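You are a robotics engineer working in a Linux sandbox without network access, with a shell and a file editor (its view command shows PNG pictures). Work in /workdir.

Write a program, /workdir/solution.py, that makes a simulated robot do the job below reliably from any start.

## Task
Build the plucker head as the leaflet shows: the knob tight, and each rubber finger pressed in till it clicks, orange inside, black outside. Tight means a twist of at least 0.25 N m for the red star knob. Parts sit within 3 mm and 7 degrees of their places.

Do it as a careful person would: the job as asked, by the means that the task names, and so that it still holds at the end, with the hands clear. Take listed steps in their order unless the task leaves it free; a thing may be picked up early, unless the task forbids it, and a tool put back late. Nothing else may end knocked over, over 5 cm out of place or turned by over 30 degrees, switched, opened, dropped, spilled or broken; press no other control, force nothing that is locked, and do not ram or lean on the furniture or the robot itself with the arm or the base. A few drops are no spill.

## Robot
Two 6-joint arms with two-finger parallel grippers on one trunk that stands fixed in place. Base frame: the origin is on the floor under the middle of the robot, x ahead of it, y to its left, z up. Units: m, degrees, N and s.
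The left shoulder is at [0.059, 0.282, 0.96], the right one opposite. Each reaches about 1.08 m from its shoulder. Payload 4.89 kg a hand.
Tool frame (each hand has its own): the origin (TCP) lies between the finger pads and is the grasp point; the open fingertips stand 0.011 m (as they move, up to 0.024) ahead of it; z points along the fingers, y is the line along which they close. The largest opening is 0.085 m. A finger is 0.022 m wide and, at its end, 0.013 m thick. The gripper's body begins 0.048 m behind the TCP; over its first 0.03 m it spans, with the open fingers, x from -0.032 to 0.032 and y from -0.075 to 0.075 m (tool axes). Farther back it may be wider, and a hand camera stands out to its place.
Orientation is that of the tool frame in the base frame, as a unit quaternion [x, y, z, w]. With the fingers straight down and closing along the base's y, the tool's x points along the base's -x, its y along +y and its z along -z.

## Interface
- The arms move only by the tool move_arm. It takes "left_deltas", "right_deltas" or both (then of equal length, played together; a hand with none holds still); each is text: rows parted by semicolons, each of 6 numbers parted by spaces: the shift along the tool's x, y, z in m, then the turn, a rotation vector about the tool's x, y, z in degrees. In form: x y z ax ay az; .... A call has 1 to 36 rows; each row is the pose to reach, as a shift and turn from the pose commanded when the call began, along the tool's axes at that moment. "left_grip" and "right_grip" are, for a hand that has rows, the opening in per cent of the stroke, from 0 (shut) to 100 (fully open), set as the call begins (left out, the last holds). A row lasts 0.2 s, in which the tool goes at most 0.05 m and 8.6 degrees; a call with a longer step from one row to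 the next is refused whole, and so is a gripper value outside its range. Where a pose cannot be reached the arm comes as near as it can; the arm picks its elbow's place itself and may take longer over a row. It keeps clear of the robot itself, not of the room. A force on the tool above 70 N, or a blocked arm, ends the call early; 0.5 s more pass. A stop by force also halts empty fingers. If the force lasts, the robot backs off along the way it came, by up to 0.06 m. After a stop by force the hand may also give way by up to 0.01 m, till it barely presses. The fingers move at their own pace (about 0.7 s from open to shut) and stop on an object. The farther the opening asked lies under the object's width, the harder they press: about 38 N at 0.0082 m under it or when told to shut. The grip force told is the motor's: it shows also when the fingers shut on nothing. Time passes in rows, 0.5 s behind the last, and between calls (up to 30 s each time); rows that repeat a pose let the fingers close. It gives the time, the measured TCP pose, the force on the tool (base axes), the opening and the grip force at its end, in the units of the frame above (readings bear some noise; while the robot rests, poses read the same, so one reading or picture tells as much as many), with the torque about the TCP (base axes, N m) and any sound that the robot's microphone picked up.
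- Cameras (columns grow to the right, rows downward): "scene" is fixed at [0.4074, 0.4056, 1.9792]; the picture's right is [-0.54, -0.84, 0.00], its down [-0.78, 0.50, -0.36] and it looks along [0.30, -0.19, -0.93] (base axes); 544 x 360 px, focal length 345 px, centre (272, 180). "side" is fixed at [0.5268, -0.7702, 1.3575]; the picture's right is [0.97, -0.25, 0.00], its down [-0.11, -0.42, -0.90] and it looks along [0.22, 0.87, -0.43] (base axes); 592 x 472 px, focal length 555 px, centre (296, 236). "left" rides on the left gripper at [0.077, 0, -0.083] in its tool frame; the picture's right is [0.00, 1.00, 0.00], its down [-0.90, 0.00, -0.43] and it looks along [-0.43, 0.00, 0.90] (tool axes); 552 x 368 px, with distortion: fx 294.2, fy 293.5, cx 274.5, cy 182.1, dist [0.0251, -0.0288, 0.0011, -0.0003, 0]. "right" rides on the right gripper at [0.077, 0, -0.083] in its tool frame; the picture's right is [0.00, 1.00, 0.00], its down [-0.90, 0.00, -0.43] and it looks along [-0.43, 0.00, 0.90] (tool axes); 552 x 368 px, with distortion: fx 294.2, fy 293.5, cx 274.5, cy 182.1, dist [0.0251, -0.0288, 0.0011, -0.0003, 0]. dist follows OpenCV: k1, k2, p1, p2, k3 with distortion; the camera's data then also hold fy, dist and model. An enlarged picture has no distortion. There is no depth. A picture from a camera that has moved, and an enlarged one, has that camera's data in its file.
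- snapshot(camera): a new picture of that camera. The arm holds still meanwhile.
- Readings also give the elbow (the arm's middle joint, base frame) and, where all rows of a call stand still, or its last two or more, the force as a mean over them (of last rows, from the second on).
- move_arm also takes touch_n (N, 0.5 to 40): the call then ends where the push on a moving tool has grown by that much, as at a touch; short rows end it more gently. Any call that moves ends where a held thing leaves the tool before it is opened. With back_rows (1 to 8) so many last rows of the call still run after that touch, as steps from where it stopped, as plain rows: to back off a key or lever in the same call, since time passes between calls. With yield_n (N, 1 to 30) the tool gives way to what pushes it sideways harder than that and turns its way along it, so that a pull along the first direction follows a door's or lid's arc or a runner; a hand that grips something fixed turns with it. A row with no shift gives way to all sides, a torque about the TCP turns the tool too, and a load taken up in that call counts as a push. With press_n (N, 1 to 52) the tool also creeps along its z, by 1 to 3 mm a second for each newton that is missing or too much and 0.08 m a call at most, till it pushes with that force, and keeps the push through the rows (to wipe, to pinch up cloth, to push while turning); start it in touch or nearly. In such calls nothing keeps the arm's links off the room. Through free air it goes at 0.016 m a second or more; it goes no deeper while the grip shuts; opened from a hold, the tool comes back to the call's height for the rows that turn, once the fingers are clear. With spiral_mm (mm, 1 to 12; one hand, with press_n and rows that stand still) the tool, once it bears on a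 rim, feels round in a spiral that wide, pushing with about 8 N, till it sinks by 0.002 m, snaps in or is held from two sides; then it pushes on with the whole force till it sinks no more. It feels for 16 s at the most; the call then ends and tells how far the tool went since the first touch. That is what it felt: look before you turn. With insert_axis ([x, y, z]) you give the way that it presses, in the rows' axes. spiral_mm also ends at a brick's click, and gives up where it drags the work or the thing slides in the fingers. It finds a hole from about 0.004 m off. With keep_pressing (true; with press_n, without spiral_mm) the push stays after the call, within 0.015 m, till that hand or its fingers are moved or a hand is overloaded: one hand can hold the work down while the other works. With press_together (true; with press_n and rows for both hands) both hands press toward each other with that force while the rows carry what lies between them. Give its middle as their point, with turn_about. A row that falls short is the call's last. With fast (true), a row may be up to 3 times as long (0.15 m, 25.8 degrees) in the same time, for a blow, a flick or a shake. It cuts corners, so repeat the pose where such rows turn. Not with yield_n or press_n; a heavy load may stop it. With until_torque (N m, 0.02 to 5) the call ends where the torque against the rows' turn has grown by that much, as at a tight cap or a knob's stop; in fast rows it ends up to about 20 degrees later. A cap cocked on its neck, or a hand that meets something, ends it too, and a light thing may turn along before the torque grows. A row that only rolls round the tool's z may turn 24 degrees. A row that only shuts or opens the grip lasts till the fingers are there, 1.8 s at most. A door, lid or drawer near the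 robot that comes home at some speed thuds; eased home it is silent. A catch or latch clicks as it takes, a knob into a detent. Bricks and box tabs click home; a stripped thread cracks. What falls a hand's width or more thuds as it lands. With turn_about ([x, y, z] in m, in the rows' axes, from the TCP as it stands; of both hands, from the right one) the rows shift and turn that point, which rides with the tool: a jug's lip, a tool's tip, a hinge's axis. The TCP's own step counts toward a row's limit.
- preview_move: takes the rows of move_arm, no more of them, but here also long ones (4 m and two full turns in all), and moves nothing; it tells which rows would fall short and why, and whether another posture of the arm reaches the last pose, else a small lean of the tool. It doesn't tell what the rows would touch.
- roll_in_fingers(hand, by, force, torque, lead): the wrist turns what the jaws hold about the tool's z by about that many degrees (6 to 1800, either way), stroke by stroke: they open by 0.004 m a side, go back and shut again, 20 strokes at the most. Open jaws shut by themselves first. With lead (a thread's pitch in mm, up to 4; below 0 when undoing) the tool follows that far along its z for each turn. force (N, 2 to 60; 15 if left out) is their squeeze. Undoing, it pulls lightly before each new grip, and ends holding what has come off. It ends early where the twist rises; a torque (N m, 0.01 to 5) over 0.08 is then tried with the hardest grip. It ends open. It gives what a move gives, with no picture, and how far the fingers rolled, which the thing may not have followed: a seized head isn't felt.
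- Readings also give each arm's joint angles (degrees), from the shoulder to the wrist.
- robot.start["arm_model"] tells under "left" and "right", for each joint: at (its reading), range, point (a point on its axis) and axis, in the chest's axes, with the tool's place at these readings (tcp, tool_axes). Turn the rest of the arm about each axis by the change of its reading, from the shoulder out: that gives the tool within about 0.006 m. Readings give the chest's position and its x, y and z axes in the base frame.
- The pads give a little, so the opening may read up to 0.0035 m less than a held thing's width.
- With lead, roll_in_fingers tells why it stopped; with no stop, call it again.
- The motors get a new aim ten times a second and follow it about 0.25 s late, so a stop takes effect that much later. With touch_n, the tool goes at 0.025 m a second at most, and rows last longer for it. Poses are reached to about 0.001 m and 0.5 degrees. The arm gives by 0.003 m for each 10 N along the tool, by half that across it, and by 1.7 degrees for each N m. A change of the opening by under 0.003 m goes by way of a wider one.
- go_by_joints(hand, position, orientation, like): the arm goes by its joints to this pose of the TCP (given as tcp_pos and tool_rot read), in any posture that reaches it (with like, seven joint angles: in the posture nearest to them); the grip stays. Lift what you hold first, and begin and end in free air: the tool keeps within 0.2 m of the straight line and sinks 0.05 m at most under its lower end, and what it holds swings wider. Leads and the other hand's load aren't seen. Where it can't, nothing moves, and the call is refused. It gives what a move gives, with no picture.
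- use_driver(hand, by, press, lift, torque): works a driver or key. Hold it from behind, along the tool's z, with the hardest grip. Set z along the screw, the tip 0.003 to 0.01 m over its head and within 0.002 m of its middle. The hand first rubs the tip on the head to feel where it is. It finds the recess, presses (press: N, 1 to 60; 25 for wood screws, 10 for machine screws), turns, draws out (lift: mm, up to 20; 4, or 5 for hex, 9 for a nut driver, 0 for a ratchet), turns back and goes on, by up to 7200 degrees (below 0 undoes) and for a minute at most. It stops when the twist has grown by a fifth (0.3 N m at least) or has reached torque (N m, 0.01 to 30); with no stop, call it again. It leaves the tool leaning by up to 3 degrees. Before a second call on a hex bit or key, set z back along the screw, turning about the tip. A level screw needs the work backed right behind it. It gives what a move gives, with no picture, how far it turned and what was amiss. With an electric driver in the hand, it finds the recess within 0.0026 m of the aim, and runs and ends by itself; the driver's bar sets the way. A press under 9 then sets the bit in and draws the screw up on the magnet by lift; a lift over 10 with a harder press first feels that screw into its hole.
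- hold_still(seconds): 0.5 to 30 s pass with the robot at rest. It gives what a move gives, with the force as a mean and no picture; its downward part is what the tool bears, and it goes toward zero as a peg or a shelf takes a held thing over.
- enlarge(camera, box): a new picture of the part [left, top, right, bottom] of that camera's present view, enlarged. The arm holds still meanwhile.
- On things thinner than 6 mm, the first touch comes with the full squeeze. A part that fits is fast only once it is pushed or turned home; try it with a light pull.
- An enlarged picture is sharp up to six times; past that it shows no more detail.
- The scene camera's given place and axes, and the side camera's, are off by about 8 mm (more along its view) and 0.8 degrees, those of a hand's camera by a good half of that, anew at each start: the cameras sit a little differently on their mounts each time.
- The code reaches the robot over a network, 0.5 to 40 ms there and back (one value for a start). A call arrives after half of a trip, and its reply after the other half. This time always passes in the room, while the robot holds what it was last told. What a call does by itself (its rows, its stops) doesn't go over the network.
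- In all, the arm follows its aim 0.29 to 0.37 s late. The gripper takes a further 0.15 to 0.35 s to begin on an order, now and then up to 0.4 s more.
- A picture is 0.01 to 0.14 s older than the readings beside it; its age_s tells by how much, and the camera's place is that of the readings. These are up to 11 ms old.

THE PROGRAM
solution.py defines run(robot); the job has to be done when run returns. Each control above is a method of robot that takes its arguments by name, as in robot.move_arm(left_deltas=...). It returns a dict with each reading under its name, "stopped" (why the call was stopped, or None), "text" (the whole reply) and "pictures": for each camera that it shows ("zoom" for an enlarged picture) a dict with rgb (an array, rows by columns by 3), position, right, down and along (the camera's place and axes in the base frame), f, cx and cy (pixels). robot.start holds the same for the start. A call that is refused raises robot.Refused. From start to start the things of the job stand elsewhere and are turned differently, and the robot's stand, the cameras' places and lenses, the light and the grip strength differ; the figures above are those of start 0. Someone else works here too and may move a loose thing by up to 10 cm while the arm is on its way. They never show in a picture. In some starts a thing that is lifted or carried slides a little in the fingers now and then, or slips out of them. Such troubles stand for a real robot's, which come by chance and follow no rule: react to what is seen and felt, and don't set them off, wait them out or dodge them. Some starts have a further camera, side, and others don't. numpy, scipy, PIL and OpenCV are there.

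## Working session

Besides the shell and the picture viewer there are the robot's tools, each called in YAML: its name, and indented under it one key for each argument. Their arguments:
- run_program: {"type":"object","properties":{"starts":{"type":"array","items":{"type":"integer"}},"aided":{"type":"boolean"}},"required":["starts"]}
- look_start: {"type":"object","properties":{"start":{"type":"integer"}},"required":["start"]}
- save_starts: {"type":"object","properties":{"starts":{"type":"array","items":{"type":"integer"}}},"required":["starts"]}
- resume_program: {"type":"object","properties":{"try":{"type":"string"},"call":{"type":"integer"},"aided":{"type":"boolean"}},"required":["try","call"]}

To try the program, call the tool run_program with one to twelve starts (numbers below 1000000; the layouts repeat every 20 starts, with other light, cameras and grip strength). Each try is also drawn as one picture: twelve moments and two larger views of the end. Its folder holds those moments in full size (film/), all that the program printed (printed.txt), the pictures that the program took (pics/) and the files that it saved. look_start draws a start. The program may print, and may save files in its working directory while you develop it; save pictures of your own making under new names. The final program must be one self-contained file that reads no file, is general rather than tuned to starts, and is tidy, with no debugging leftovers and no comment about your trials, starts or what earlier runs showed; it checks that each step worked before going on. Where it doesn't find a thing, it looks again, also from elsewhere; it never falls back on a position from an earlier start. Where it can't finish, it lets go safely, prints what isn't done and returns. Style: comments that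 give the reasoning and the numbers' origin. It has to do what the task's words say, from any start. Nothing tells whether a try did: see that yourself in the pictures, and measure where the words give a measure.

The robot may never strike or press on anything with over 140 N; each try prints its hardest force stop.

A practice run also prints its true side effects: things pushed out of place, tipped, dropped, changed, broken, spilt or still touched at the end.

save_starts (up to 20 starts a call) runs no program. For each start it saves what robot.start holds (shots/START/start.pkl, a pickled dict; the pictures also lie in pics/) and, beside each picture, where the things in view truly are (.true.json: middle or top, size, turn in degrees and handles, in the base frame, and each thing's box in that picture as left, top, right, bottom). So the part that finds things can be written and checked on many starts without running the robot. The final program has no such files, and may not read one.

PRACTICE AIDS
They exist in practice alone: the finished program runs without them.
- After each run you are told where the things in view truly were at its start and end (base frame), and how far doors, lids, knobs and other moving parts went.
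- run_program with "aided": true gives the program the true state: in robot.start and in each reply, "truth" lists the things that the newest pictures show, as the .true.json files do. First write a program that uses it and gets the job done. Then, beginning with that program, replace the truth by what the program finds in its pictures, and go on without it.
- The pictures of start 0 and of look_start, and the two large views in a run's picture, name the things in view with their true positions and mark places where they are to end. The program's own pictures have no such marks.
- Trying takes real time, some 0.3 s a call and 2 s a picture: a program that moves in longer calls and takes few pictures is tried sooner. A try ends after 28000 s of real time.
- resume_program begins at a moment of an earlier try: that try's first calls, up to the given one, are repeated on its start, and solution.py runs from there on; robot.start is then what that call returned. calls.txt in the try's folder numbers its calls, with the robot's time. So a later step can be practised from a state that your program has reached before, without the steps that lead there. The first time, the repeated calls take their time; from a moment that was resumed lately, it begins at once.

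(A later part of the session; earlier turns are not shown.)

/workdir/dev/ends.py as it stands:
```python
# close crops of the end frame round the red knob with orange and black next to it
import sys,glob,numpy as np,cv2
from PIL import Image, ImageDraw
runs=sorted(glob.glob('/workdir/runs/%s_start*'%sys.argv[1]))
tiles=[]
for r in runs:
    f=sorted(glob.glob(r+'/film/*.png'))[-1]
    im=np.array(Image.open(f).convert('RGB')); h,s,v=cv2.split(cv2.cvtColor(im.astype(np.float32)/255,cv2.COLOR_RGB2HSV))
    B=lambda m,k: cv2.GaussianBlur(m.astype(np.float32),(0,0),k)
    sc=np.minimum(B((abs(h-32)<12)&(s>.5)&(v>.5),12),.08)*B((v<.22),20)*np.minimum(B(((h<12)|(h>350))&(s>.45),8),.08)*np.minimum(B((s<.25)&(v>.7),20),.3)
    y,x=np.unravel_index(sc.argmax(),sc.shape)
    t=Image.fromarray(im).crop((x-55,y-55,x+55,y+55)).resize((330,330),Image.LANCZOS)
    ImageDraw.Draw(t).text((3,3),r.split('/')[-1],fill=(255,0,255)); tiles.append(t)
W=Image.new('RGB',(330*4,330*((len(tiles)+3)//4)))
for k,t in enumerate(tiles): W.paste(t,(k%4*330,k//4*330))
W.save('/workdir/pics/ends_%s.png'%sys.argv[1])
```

```bash
cd /workdir; ls; cmp solution.py final_v11.py && echo same; wc -l solution.py; ls runs | tail -5
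```

```text
build.py
dev
exp
final_v10.py
final_v11.py
final_v8.py
lf.sh
lg.sh
mont.py
pics
runs
shots
solution.py
src
src_v1
src_v10
src_v2
src_v3
src_v4
src_v5
src_v6
src_v7
src_v8
src_v9
start0
same
1769 solution.py
064_start511
065_start331
065_start337
065_start351
065_start356
```

run_program:
  starts: [540,541,542,543,544,545,546,547,548,549,550,551]

```text
start 540: the program ran to its end; ended at 937 s after 444 calls; force stops 0; side effects: none; picture: runs/066_start540/film.png
truly, at the start (base frame, m): plucker hub middle [0.814, 0.19, 0.891], turned 112.0 degrees; blue seal ring middle [0.727, 0.67, 0.846], turned -47.0 degrees; white finger plate middle [0.882, 0.475, 0.859], turned -70.0 degrees; brass washer middle [0.722, 0.556, 0.848], turned 77.0 degrees; red star knob middle [0.737, 0.393, 0.854], turned -90.0 degrees; black rubber finger middle [0.795, -0.284, 0.888], turned 65.0 degrees; black rubber finger middle [0.676, -0.164, 0.888], turned 71.0 degrees; black rubber finger middle [0.75, -0.21, 0.894], turned -90.0 degrees; black rubber finger middle [0.8, 0.037, 0.888], turned -143.0 degrees; black rubber finger middle [0.849, -0.345, 0.888], turned -151.0 degrees; black rubber finger middle [0.874, -0.03, 0.894], turned -90.0 degrees; black rubber finger middle [0.699, 0.05, 0.888], turned 68.0 degrees; black rubber finger middle [0.675, -0.048, 0.888], turned 144.0 degrees; orange rubber finger middle [0.876, 0.052, 0.888], turned -21.0 degrees; orange rubber finger middle [0.812, -0.03, 0.894], turned -90.0 degrees; orange rubber finger middle [0.751, -0.151, 0.894], turned -74.0 degrees
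truly, at the end (base frame, m): plucker hub middle [0.814, 0.19, 0.891], turned 112.0 degrees; blue seal ring middle [0.814, 0.19, 0.882], turned -83.0 degrees; white finger plate middle [0.814, 0.191, 0.903], turned -68.0 degrees; brass washer middle [0.813, 0.191, 0.923], turned 68.0 degrees; red star knob middle [0.814, 0.19, 0.938], turned -134.0 degrees; black rubber finger middle [0.759, 0.137, 0.939], turned 110.0 degrees; black rubber finger middle [0.868, 0.245, 0.939], turned 33.0 degrees; black rubber finger middle [0.868, 0.137, 0.939], turned -69.0 degrees; black rubber finger middle [0.891, 0.191, 0.939], turned 180.0 degrees; black rubber finger middle [0.814, 0.114, 0.939], turned -98.0 degrees; black rubber finger middle [0.737, 0.191, 0.939], turned -75.0 degrees; black rubber finger middle [0.76, 0.245, 0.939], turned 83.0 degrees; black rubber finger middle [0.814, 0.268, 0.939], turned -163.0 degrees; orange rubber finger middle [0.832, 0.149, 0.939], turned -13.0 degrees; orange rubber finger middle [0.796, 0.234, 0.939], turned -68.0 degrees; orange rubber finger middle [0.856, 0.209, 0.939], turned -52.0 degrees
The plucker head is built.

start 541: the program ran to its end; ended at 862 s after 403 calls; force stops 0; side effects: none; picture: runs/066_start541/film.png
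truly, at the start (base frame, m): plucker hub middle [0.73, 0.073, 0.891], turned -93.0 degrees; blue seal ring middle [0.687, 0.46, 0.85], turned -90.0 degrees; white finger plate middle [0.832, 0.375, 0.859], turned -70.0 degrees; brass washer middle [0.628, 0.368, 0.844], turned -127.0 degrees; red star knob middle [0.653, 0.226, 0.853], turned -38.0 degrees; black rubber finger middle [0.858, -0.017, 0.888], turned 137.0 degrees; black rubber finger middle [0.637, -0.243, 0.888], turned -113.0 degrees; black rubber finger middle [0.642, -0.347, 0.888], turned -161.0 degrees; black rubber finger middle [0.785, -0.369, 0.888], turned -24.0 degrees; black rubber finger middle [0.762, -0.31, 0.894], turned -90.0 degrees; black rubber finger middle [0.632, -0.079, 0.888], turned 79.0 degrees; black rubber finger middle [0.824, -0.19, 0.894], turned -90.0 degrees; black rubber finger middle [0.709, -0.076, 0.888], turned 6.0 degrees; orange rubber finger middle [0.835, -0.386, 0.888], turned -86.0 degrees; orange rubber finger middle [0.772, -0.075, 0.888], turned -137.0 degrees; orange rubber finger middle [0.762, -0.25, 0.894], turned -90.0 degrees
truly, at the end (base frame, m): plucker hub middle [0.73, 0.073, 0.891], turned -93.0 degrees; blue seal ring middle [0.73, 0.073, 0.882], turned -143.0 degrees; white finger plate middle [0.73, 0.074, 0.903], turned -93.0 degrees; brass washer middle [0.73, 0.073, 0.923], turned -143.0 degrees; red star knob middle [0.73, 0.073, 0.938], turned -73.0 degrees; black rubber finger middle [0.803, 0.099, 0.939], turned 160.0 degrees; black rubber finger middle [0.8, 0.04, 0.939], turned -128.0 degrees; black rubber finger middle [0.658, 0.048, 0.939], turned -123.0 degrees; black rubber finger middle [0.756, 0.001, 0.939], turned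 -16.0 degrees; black rubber finger middle [0.697, 0.004, 0.939], turned -68.0 degrees; black rubber finger middle [0.763, 0.143, 0.939], turned 109.0 degrees; black rubber finger middle [0.661, 0.107, 0.939], turned -113.0 degrees; black rubber finger middle [0.705, 0.146, 0.939], turned 21.0 degrees; orange rubber finger middle [0.776, 0.071, 0.939], turned -55.0 degrees; orange rubber finger middle [0.684, 0.076, 0.939], turned -123.0 degrees; orange rubber finger middle [0.728, 0.028, 0.939], turned -68.0 degrees
The plucker head is built.

start 542: the program ran to its end; ended at 917 s after 422 calls; force stops 0; side effects: none; picture: runs/066_start542/film.png
truly, at the start (base frame, m): plucker hub middle [0.806, 0.169, 0.891], turned 86.0 degrees; blue seal ring middle [0.736, 0.593, 0.846], turned -84.0 degrees; white finger plate middle [0.816, 0.418, 0.859], turned -71.0 degrees; brass washer middle [0.668, 0.421, 0.848], turned -91.0 degrees; red star knob middle [0.637, 0.197, 0.85], turned 18.0 degrees; black rubber finger middle [0.639, -0.192, 0.888], turned 132.0 degrees; black rubber finger middle [0.818, -0.384, 0.888], turned -94.0 degrees; black rubber finger middle [0.674, -0.338, 0.888], turned -19.0 degrees; black rubber finger middle [0.842, 0.051, 0.888], turned -49.0 degrees; black rubber finger middle [0.744, -0.02, 0.888], turned 107.0 degrees; black rubber finger middle [0.641, -0.254, 0.888], turned -144.0 degrees; black rubber finger middle [0.739, -0.336, 0.888], turned -177.0 degrees; black rubber finger middle [0.91, -0.147, 0.855], turned 55.0 degrees; orange rubber finger middle [0.812, -0.002, 0.888], turned -70.0 degrees; orange rubber finger middle [0.638, 0.071, 0.888], turned -159.0 degrees; orange rubber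 finger middle [0.782, -0.315, 0.888], turned 8.0 degrees
truly, at the end (base frame, m): plucker hub middle [0.806, 0.169, 0.891], turned 86.0 degrees; blue seal ring middle [0.805, 0.169, 0.882], turned -159.0 degrees; white finger plate middle [0.806, 0.169, 0.903], turned -94.0 degrees; brass washer middle [0.806, 0.169, 0.923], turned -111.0 degrees; red star knob middle [0.806, 0.169, 0.938], turned -15.0 degrees; black rubber finger middle [0.875, 0.135, 0.939], turned 125.0 degrees; black rubber finger middle [0.733, 0.144, 0.939], turned -56.0 degrees; black rubber finger middle [0.831, 0.096, 0.939], turned -4.0 degrees; black rubber finger middle [0.737, 0.203, 0.939], turned -131.0 degrees; black rubber finger middle [0.84, 0.238, 0.939], turned 144.0 degrees; black rubber finger middle [0.879, 0.194, 0.939], turned -62.0 degrees; black rubber finger middle [0.772, 0.1, 0.939], turned -139.0 degrees; black rubber finger middle [0.781, 0.242, 0.939], turned -117.0 degrees; orange rubber finger middle [0.852, 0.166, 0.939], turned -55.0 degrees; orange rubber finger middle [0.809, 0.215, 0.939], turned -145.0 degrees; orange rubber finger middle [0.803, 0.123, 0.939], turned 38.0 degrees
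The plucker head is built.

start 543: the program ran to its end; ended at 898 s after 449 calls; force stops 0; side effects: none; picture: runs/066_start543/film.png
truly, at the start (base frame, m): plucker hub middle [0.74, -0.028, 0.891], turned -89.0 degrees; blue seal ring middle [0.819, 0.473, 0.846], turned -164.0 degrees; white finger plate middle [0.832, 0.275, 0.859], turned -70.0 degrees; brass washer middle [0.688, 0.094, 0.844], turned 25.0 degrees; red star knob middle [0.671, 0.231, 0.854], turned 174.0 degrees; black rubber finger middle [0.649, -0.145, 0.888], turned -61.0 degrees; black rubber finger middle [0.7, -0.35, 0.894], turned -90.0 degrees; black rubber finger middle [0.636, -0.499, 0.888], turned 92.0 degrees; black rubber finger middle [0.839, -0.519, 0.888], turned 9.0 degrees; black rubber finger middle [0.623, -0.318, 0.888], turned -107.0 degrees; black rubber finger middle [0.628, -0.234, 0.888], turned -102.0 degrees; black rubber finger middle [0.809, -0.166, 0.888], turned 174.0 degrees; black rubber finger middle [0.824, -0.35, 0.894], turned -90.0 degrees; orange rubber finger middle [0.859, -0.139, 0.888], turned 73.0 degrees; orange rubber finger middle [0.76, -0.145, 0.888], turned -55.0 degrees; orange rubber finger middle [0.685, -0.53, 0.888], turned -29.0 degrees
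truly, at the end (base frame, m): plucker hub middle [0.74, -0.028, 0.891], turned -89.0 degrees; blue seal ring middle [0.74, -0.027, 0.882], turned 165.0 degrees; white finger plate middle [0.74, -0.027, 0.903], turned -90.0 degrees; brass washer middle [0.74, -0.029, 0.923], turned 54.0 degrees; red star knob middle [0.74, -0.028, 0.938], turned 108.0 degrees; black rubber finger middle [0.711, -0.099, 0.939], turned -61.0 degrees; black rubber finger middle [0.769, 0.044, 0.939], turned -60.0 degrees; black rubber finger middle [0.77, -0.098, 0.939], turned 114.0 degrees; black rubber finger middle [0.811, 0.002, 0.939], turned 70.0 degrees; black rubber finger middle [0.669, -0.057, 0.939], turned -92.0 degrees; black rubber finger middle [0.812, -0.057, 0.939], turned -110.0 degrees; black rubber finger middle [0.711, 0.044, 0.939], turned 159.0 degrees; black rubber finger middle [0.669, 0.002, 0.939], turned -98.0 degrees; orange rubber finger middle [0.74, 0.019, 0.939], turned 88.0 degrees; orange rubber finger middle [0.786, -0.027, 0.939], turned 28.0 degrees; orange rubber finger middle [0.694, -0.028, 0.939], turned 16.0 degrees
the ring part is not where it was seen
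The plucker head is built.

start 544: the program ran to its end; ended at 949 s after 459 calls; force stops 0; side effects: none; picture: runs/066_start544/film.png
truly, at the start (base frame, m): plucker hub middle [0.757, 0.173, 0.891], turned 97.0 degrees; blue seal ring middle [0.687, 0.56, 0.85], turned -90.0 degrees; white finger plate middle [0.832, 0.475, 0.859], turned -70.0 degrees; brass washer middle [0.629, 0.399, 0.844], turned 13.0 degrees; red star knob middle [0.668, 0.482, 0.855], turned 5.0 degrees; black rubber finger middle [0.7, -0.03, 0.894], turned -90.0 degrees; black rubber finger middle [0.748, -0.288, 0.888], turned -42.0 degrees; black rubber finger middle [0.824, 0.051, 0.888], turned 103.0 degrees; black rubber finger middle [0.905, -0.065, 0.87], turned -87.0 degrees; black rubber finger middle [0.655, -0.296, 0.888], turned 43.0 degrees; black rubber finger middle [0.629, -0.104, 0.888], turned -93.0 degrees; black rubber finger middle [0.762, -0.03, 0.894], turned -124.0 degrees; black rubber finger middle [0.629, -0.156, 0.888], turned -174.0 degrees; orange rubber finger middle [0.633, 0.061, 0.888], turned 42.0 degrees; orange rubber finger middle [0.701, -0.21, 0.894], turned -125.0 degrees; orange rubber finger middle [0.827, -0.329, 0.888], turned 3.0 degrees
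truly, at the end (base frame, m): plucker hub middle [0.757, 0.173, 0.891], turned 97.0 degrees; blue seal ring middle [0.756, 0.172, 0.882], turned -135.0 degrees; white finger plate middle [0.757, 0.173, 0.903], turned -83.0 degrees; brass washer middle [0.756, 0.173, 0.923], turned 7.0 degrees; red star knob middle [0.757, 0.173, 0.938], turned -36.0 degrees; black rubber finger middle [0.824, 0.211, 0.939], turned -45.0 degrees; black rubber finger middle [0.736, 0.099, 0.939], turned 8.0 degrees; black rubber finger middle [0.69, 0.135, 0.939], turned 111.0 degrees; black rubber finger middle [0.777, 0.247, 0.939], turned -42.0 degrees; black rubber finger middle [0.682, 0.193, 0.939], turned 67.0 degrees; black rubber finger middle [0.719, 0.24, 0.939], turned -63.0 degrees; black rubber finger middle [0.831, 0.153, 0.939], turned -124.0 degrees; black rubber finger middle [0.795, 0.106, 0.939], turned -141.0 degrees; orange rubber finger middle [0.751, 0.219, 0.939], turned 27.0 degrees; orange rubber finger middle [0.711, 0.167, 0.939], turned -95.0 degrees; orange rubber finger middle [0.763, 0.127, 0.939], turned 33.0 degrees
The plucker head is built.

start 545: the program ran to its end; ended at 1050 s after 515 calls; force stops 0; side effects: none; picture: runs/066_start545/film.png
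truly, at the start (base frame, m): plucker hub middle [0.779, 0.113, 0.891], turned -174.0 degrees; blue seal ring middle [0.7, 0.63, 0.846], turned 146.0 degrees; white finger plate middle [0.882, 0.425, 0.859], turned -70.0 degrees; brass washer middle [0.681, 0.274, 0.844], turned 169.0 degrees; red star knob middle [0.907, 0.219, 0.85], turned -85.0 degrees; black rubber finger middle [0.676, -0.245, 0.888], turned 139.0 degrees; black rubber finger middle [0.96, -0.158, 0.855], turned 88.0 degrees; black rubber finger middle [0.674, -0.162, 0.888], turned -123.0 degrees; black rubber finger middle [0.812, -0.14, 0.894], turned -90.0 degrees; black rubber finger middle [0.795, -0.358, 0.888], turned 92.0 degrees; black rubber finger middle [0.826, 0.248, 0.888], turned -107.0 degrees; black rubber finger middle [0.905, 0.017, 0.888], turned -8.0 degrees; black rubber finger middle [0.809, -0.011, 0.888], turned 15.0 degrees; orange rubber finger middle [0.738, -0.382, 0.888], turned -99.0 degrees; orange rubber finger middle [0.904, 0.139, 0.888], turned 95.0 degrees; orange rubber finger middle [0.712, -0.332, 0.888], turned 119.0 degrees
truly, at the end (base frame, m): plucker hub middle [0.779, 0.112, 0.891], turned -174.0 degrees; blue seal ring middle [0.779, 0.113, 0.882], turned 92.0 degrees; white finger plate middle [0.779, 0.112, 0.903], turned -84.0 degrees; brass washer middle [0.779, 0.112, 0.923], turned 147.0 degrees; red star knob middle [0.779, 0.112, 0.938], turned 171.0 degrees; black rubber finger middle [0.846, 0.149, 0.939], turned -128.0 degrees; black rubber finger middle [0.8, 0.186, 0.939], turned 178.0 degrees; black rubber finger middle [0.853, 0.09, 0.939], turned -123.0 degrees; black rubber finger middle [0.816, 0.044, 0.939], turned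 -90.0 degrees; black rubber finger middle [0.711, 0.075, 0.939], turned 137.0 degrees; black rubber finger middle [0.742, 0.179, 0.939], turned -144.0 degrees; black rubber finger middle [0.757, 0.038, 0.939], turned -1.0 degrees; black rubber finger middle [0.705, 0.133, 0.939], turned -70.0 degrees; orange rubber finger middle [0.733, 0.107, 0.939], turned -67.0 degrees; orange rubber finger middle [0.824, 0.117, 0.939], turned 95.0 degrees; orange rubber finger middle [0.784, 0.066, 0.939], turned 163.0 degrees
the ring part is not where it was seen
The plucker head is built.

start 546: the program ran to its end; ended at 858 s after 421 calls; force stops 0; side effects: none; picture: runs/066_start546/film.png
truly, at the start (base frame, m): plucker hub middle [0.731, 0.08, 0.891], turned 91.0 degrees; blue seal ring middle [0.687, 0.41, 0.85], turned -90.0 degrees; white finger plate middle [0.832, 0.325, 0.859], turned -70.0 degrees; brass washer middle [0.671, 0.51, 0.844], turned 57.0 degrees; red star knob middle [0.687, 0.243, 0.854], turned -90.0 degrees; black rubber finger middle [0.771, -0.038, 0.888], turned -142.0 degrees; black rubber finger middle [0.691, -0.098, 0.888], turned -115.0 degrees; black rubber finger middle [0.631, -0.148, 0.888], turned -93.0 degrees; black rubber finger middle [0.85, 0.024, 0.888], turned -122.0 degrees; black rubber finger middle [0.752, -0.431, 0.888], turned -8.0 degrees; black rubber finger middle [0.804, -0.169, 0.894], turned -78.0 degrees; black rubber finger middle [0.759, -0.09, 0.888], turned -28.0 degrees; black rubber finger middle [0.709, -0.439, 0.888], turned -94.0 degrees; orange rubber finger middle [0.668, -0.04, 0.888], turned 14.0 degrees; orange rubber finger middle [0.839, -0.413, 0.888],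 turned -81.0 degrees; orange rubber finger middle [0.848, -0.058, 0.888], turned 22.0 degrees
truly, at the end (base frame, m): plucker hub middle [0.731, 0.08, 0.891], turned 91.0 degrees; blue seal ring middle [0.731, 0.081, 0.882], turned -135.0 degrees; white finger plate middle [0.731, 0.081, 0.903], turned -89.0 degrees; brass washer middle [0.732, 0.081, 0.923], turned 12.0 degrees; red star knob middle [0.731, 0.08, 0.938], turned -127.0 degrees; black rubber finger middle [0.759, 0.152, 0.939], turned -157.0 degrees; black rubber finger middle [0.7, 0.151, 0.939], turned -92.0 degrees; black rubber finger middle [0.802, 0.111, 0.939], turned -18.0 degrees; black rubber finger middle [0.66, 0.05, 0.939], turned -159.0 degrees; black rubber finger middle [0.703, 0.009, 0.939], turned 22.0 degrees; black rubber finger middle [0.659, 0.109, 0.939], turned -101.0 degrees; black rubber finger middle [0.803, 0.052, 0.939], turned -43.0 degrees; black rubber finger middle [0.762, 0.01, 0.939], turned -87.0 degrees; orange rubber finger middle [0.777, 0.081, 0.939], turned 28.0 degrees; orange rubber finger middle [0.732, 0.035, 0.939], turned -51.0 degrees; orange rubber finger middle [0.73, 0.127, 0.939], turned 37.0 degrees
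The plucker head is built.

start 547: the program ran to its end; ended at 1117 s after 554 calls; force stops 0; side effects: none; picture: runs/066_start547/film.png
truly, at the start (base frame, m): plucker hub middle [0.79, 0.1, 0.891], turned 166.0 degrees; blue seal ring middle [0.687, 0.46, 0.85], turned -90.0 degrees; white finger plate middle [0.832, 0.375, 0.859], turned -70.0 degrees; brass washer middle [0.638, 0.527, 0.844], turned -176.0 degrees; red star knob middle [0.687, 0.293, 0.854], turned -90.0 degrees; black rubber finger middle [0.802, -0.429, 0.888], turned 123.0 degrees; black rubber finger middle [0.905, -0.14, 0.87], turned 36.0 degrees; black rubber finger middle [0.703, -0.379, 0.888], turned 71.0 degrees; black rubber finger middle [0.842, -0.05, 0.888], turned 19.0 degrees; black rubber finger middle [0.624, -0.015, 0.888], turned -116.0 degrees; black rubber finger middle [0.623, -0.132, 0.888], turned -119.0 degrees; black rubber finger middle [0.773, -0.076, 0.888], turned 159.0 degrees; black rubber finger middle [0.625, -0.31, 0.888], turned 7.0 degrees; orange rubber finger middle [0.627, 0.101, 0.888], turned 36.0 degrees; orange rubber finger middle [0.678, -0.06, 0.888], turned 54.0 degrees; orange rubber finger middle [0.665, -0.437, 0.888], turned 89.0 degrees
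truly, at the end (base frame, m): plucker hub middle [0.79, 0.1, 0.891], turned 166.0 degrees; blue seal ring middle [0.791, 0.099, 0.882], turned -144.0 degrees; white finger plate middle [0.79, 0.099, 0.903], turned -103.0 degrees; brass washer middle [0.791, 0.1, 0.923], turned -169.0 degrees; red star knob middle [0.79, 0.1, 0.938], turned -154.0 degrees; black rubber finger middle [0.745, 0.037, 0.939], turned 160.0 degrees; black rubber finger middle [0.778, 0.175, 0.939], turned -3.0 degrees; black rubber finger middle [0.714, 0.087, 0.939], turned 116.0 degrees; black rubber finger middle [0.866, 0.112, 0.939], turned 42.0 degrees; black rubber finger middle [0.802, 0.023, 0.939], turned -124.0 degrees; black rubber finger middle [0.835, 0.162, 0.939], turned -90.0 degrees; black rubber finger middle [0.727, 0.144, 0.939], turned -159.0 degrees; black rubber finger middle [0.852, 0.054, 0.939], turned -14.0 degrees; orange rubber finger middle [0.745, 0.11, 0.939], turned 36.0 degrees; orange rubber finger middle [0.835, 0.089, 0.939], turned 69.0 degrees; orange rubber finger middle [0.779, 0.055, 0.939], turned 127.0 degrees
the black part left the left hand
The plucker head is built.

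start 548: the program ran to its end; ended at 836 s after 410 calls; force stops 0; side effects: none; picture: runs/066_start548/film.png
truly, at the start (base frame, m): plucker hub middle [0.795, 0.002, 0.891], turned 0.0 degrees; blue seal ring middle [0.687, 0.41, 0.85], turned -90.0 degrees; white finger plate middle [0.832, 0.325, 0.859], turned -70.0 degrees; brass washer middle [0.626, 0.292, 0.844], turned 61.0 degrees; red star knob middle [0.661, 0.129, 0.85], turned 170.0 degrees; black rubber finger middle [0.744, -0.115, 0.888], turned -173.0 degrees; black rubber finger middle [0.68, -0.116, 0.888], turned -132.0 degrees; black rubber finger middle [0.639, -0.254, 0.888], turned -57.0 degrees; black rubber finger middle [0.762, -0.24, 0.894], turned -90.0 degrees; black rubber finger middle [0.847, -0.425, 0.888], turned 146.0 degrees; black rubber finger middle [0.824, -0.18, 0.894], turned -90.0 degrees; black rubber finger middle [0.701, -0.18, 0.894], turned 41.0 degrees; black rubber finger middle [0.791, -0.418, 0.888], turned 114.0 degrees; orange rubber finger middle [0.641, 0.027, 0.888], turned -101.0 degrees; orange rubber finger middle [0.856, -0.112, 0.888], turned 0.0 degrees; orange rubber finger middle [0.788, -0.478, 0.888], turned -154.0 degrees
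truly, at the end (base frame, m): plucker hub middle [0.795, 0.002, 0.891], turned 0.0 degrees; blue seal ring middle [0.795, 0.002, 0.882], turned -150.0 degrees; white finger plate middle [0.796, 0.002, 0.903], turned -90.0 degrees; brass washer middle [0.796, 0.002, 0.923], turned 39.0 degrees; red star knob middle [0.795, 0.002, 0.938], turned 129.0 degrees; black rubber finger middle [0.867, 0.032, 0.939], turned -142.0 degrees; black rubber finger middle [0.766, 0.073, 0.939], turned -109.0 degrees; black rubber finger middle [0.867, -0.027, 0.939], turned -73.0 degrees; black rubber finger middle [0.724, -0.027, 0.939], turned -84.0 degrees; black rubber finger middle [0.825, 0.073, 0.939], turned -172.0 degrees; black rubber finger middle [0.825, -0.069, 0.939], turned -120.0 degrees; black rubber finger middle [0.724, 0.032, 0.939], turned 18.0 degrees; black rubber finger middle [0.766, -0.069, 0.939], turned 137.0 degrees; orange rubber finger middle [0.796, 0.048, 0.939], turned -93.0 degrees; orange rubber finger middle [0.842, 0.002, 0.939], turned 45.0 degrees; orange rubber finger middle [0.75, 0.002, 0.939], turned -117.0 degrees
The plucker head is built.

start 549: the program ran to its end; ended at 843 s after 406 calls; force stops 0; side effects: none; picture: runs/066_start549/film.png
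truly, at the start (base frame, m): plucker hub middle [0.798, 0.119, 0.891], turned 10.0 degrees; blue seal ring middle [0.687, 0.46, 0.85], turned -90.0 degrees; white finger plate middle [0.832, 0.375, 0.859], turned -70.0 degrees; brass washer middle [0.627, 0.412, 0.844], turned -2.0 degrees; red star knob middle [0.633, 0.31, 0.853], turned 10.0 degrees; black rubber finger middle [0.713, -0.01, 0.888], turned -83.0 degrees; black rubber finger middle [0.813, -0.406, 0.888], turned 78.0 degrees; black rubber finger middle [0.628, -0.082, 0.888], turned 2.0 degrees; black rubber finger middle [0.812, -0.042, 0.888], turned 20.0 degrees; black rubber finger middle [0.705, -0.439, 0.888], turned -166.0 degrees; black rubber finger middle [0.668, 0.056, 0.888], turned -15.0 degrees; black rubber finger middle [0.824, -0.19, 0.894], turned -90.0 degrees; black rubber finger middle [0.824, -0.25, 0.894], turned -90.0 degrees; orange rubber finger middle [0.737, -0.063, 0.888], turned -2.0 degrees; orange rubber finger middle [0.637, -0.337, 0.888], turned 177.0 degrees; orange rubber finger middle [0.762, -0.25, 0.894], turned -90.0 degrees
truly, at the end (base frame, m): plucker hub middle [0.798, 0.119, 0.891], turned 10.0 degrees; blue seal ring middle [0.798, 0.118, 0.882], turned -143.0 degrees; white finger plate middle [0.799, 0.119, 0.903], turned -80.0 degrees; brass washer middle [0.799, 0.119, 0.923], turned -18.0 degrees; red star knob middle [0.798, 0.119, 0.938], turned -44.0 degrees; black rubber finger middle [0.874, 0.102, 0.939], turned -97.0 degrees; black rubber finger middle [0.724, 0.136, 0.939], turned 78.0 degrees; black rubber finger middle [0.816, 0.194, 0.939], turned 47.0 degrees; black rubber finger middle [0.864, 0.16, 0.939], turned 87.0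 degrees; black rubber finger middle [0.734, 0.077, 0.939], turned -121.0 degrees; black rubber finger middle [0.84, 0.053, 0.939], turned -15.0 degrees; black rubber finger middle [0.758, 0.184, 0.939], turned -60.0 degrees; black rubber finger middle [0.782, 0.043, 0.939], turned -67.0 degrees; orange rubber finger middle [0.844, 0.126, 0.939], turned 21.0 degrees; orange rubber finger middle [0.807, 0.073, 0.939], turned -150.0 degrees; orange rubber finger middle [0.753, 0.111, 0.939], turned -52.0 degrees
The plucker head is built.

start 550: the program ran to its end; ended at 889 s after 441 calls; force stops 0; side effects: none; picture: runs/066_start550/film.png
truly, at the start (base frame, m): plucker hub middle [0.704, -0.01, 0.891], turned -78.0 degrees; blue seal ring middle [0.776, 0.464, 0.846], turned -126.0 degrees; white finger plate middle [0.832, 0.275, 0.859], turned -70.0 degrees; brass washer middle [0.62, 0.211, 0.844], turned 152.0 degrees; red star knob middle [0.687, 0.193, 0.854], turned -90.0 degrees; black rubber finger middle [0.697, -0.231, 0.894], turned -78.0 degrees; black rubber finger middle [0.839, -0.464, 0.888], turned 39.0 degrees; black rubber finger middle [0.638, -0.397, 0.888], turned -17.0 degrees; black rubber finger middle [0.765, -0.142, 0.888], turned 64.0 degrees; black rubber finger middle [0.934, -0.336, 0.855], turned -76.0 degrees; black rubber finger middle [0.847, -0.074, 0.888], turned -56.0 degrees; black rubber finger middle [0.83, -0.264, 0.894], turned -78.0 degrees; black rubber finger middle [0.894, -0.148, 0.859], turned 115.0 degrees; orange rubber finger middle [0.624, -0.222, 0.888], turned -80.0 degrees; orange rubber finger middle [0.847, 0.061, 0.888], turned -98.0 degrees; orange rubber finger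 middle [0.63, -0.323, 0.888], turned 155.0 degrees
truly, at the end (base frame, m): plucker hub middle [0.704, -0.01, 0.891], turned -78.0 degrees; blue seal ring middle [0.704, -0.01, 0.882], turned 167.0 degrees; white finger plate middle [0.704, -0.01, 0.903], turned -78.0 degrees; brass washer middle [0.704, -0.009, 0.923], turned 139.0 degrees; red star knob middle [0.704, -0.01, 0.938], turned -149.0 degrees; black rubber finger middle [0.659, 0.053, 0.939], turned -78.0 degrees; black rubber finger middle [0.69, -0.086, 0.939], turned 69.0 degrees; black rubber finger middle [0.64, -0.054, 0.939], turned 13.0 degrees; black rubber finger middle [0.748, -0.073, 0.939], turned 57.0 degrees; black rubber finger middle [0.779, -0.024, 0.939], turned -40.0 degrees; black rubber finger middle [0.767, 0.034, 0.939], turned -19.0 degrees; black rubber finger middle [0.717, 0.066, 0.939], turned -48.0 degrees; black rubber finger middle [0.628, 0.003, 0.939], turned 139.0 degrees; orange rubber finger middle [0.659, -0.02, 0.939], turned -65.0 degrees; orange rubber finger middle [0.748, 0.0, 0.939], turned -105.0 degrees; orange rubber finger middle [0.713, -0.055, 0.939], turned 178.0 degrees
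The plucker head is built.

start 551: the program ran to its end; ended at 1014 s after 492 calls; force stops 0; side effects: none; picture: runs/066_start551/film.png
truly, at the start (base frame, m): plucker hub middle [0.838, 0.138, 0.891], turned 82.0 degrees; blue seal ring middle [0.737, 0.51, 0.85], turned -90.0 degrees; white finger plate middle [0.882, 0.425, 0.859], turned -70.0 degrees; brass washer middle [0.897, 0.622, 0.844], turned 30.0 degrees; red star knob middle [0.682, 0.351, 0.853], turned -166.0 degrees; black rubber finger middle [0.689, 0.024, 0.888], turned 178.0 degrees; black rubber finger middle [0.68, -0.169, 0.888], turned -122.0 degrees; black rubber finger middle [0.679, -0.277, 0.888], turned 15.0 degrees; black rubber finger middle [0.96, -0.279, 0.855], turned 102.0 degrees; black rubber finger middle [0.888, -0.337, 0.888], turned -98.0 degrees; black rubber finger middle [0.689, -0.353, 0.888], turned 96.0 degrees; black rubber finger middle [0.874, -0.14, 0.894], turned -90.0 degrees; black rubber finger middle [0.915, 0.004, 0.854], turned -22.0 degrees; orange rubber finger middle [0.825, -0.395, 0.888], turned 109.0 degrees; orange rubber finger middle [0.835, -0.014, 0.888], turned -80.0 degrees; orange rubber finger middle [0.678, -0.082, 0.888], turned 107.0 degrees
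truly, at the end (base frame, m): plucker hub middle [0.838, 0.138, 0.891], turned 82.0 degrees; blue seal ring middle [0.838, 0.137, 0.882], turned -141.0 degrees; white finger plate middle [0.838, 0.137, 0.903], turned -98.0 degrees; brass washer middle [0.838, 0.137, 0.923], turned 0.0 degrees; red star knob middle [0.838, 0.138, 0.938], turned 148.0 degrees; black rubber finger middle [0.858, 0.063, 0.939], turned 170.0 degrees; black rubber finger middle [0.877, 0.204, 0.939], turned -70.0 degrees; black rubber finger middle [0.905, 0.098, 0.939], turned -8.0 degrees; black rubber finger middle [0.819, 0.212, 0.939], turned 101.0 degrees; black rubber finger middle [0.764, 0.118, 0.939], turned -67.0 degrees; black rubber finger middle [0.799, 0.071, 0.939], turned 126.0 degrees; black rubber finger middle [0.913, 0.157, 0.939], turned -7.0 degrees; black rubber finger middle [0.772, 0.176, 0.939], turned -31.0 degrees; orange rubber finger middle [0.793, 0.143, 0.939], turned 147.0 degrees; orange rubber finger middle [0.884, 0.131, 0.939], turned -65.0 degrees; orange rubber finger middle [0.845, 0.183, 0.939], turned 129.0 degrees
the black finger slides in the jaws
The plucker head is built.
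```

```bash
cd /workdir; python3 dev/ends.py 066; ls pics/ends_066.png; cat runs/066_start547/printed.txt
```

```text
pics/ends_066.png
the black part left the left hand
The plucker head is built.
```

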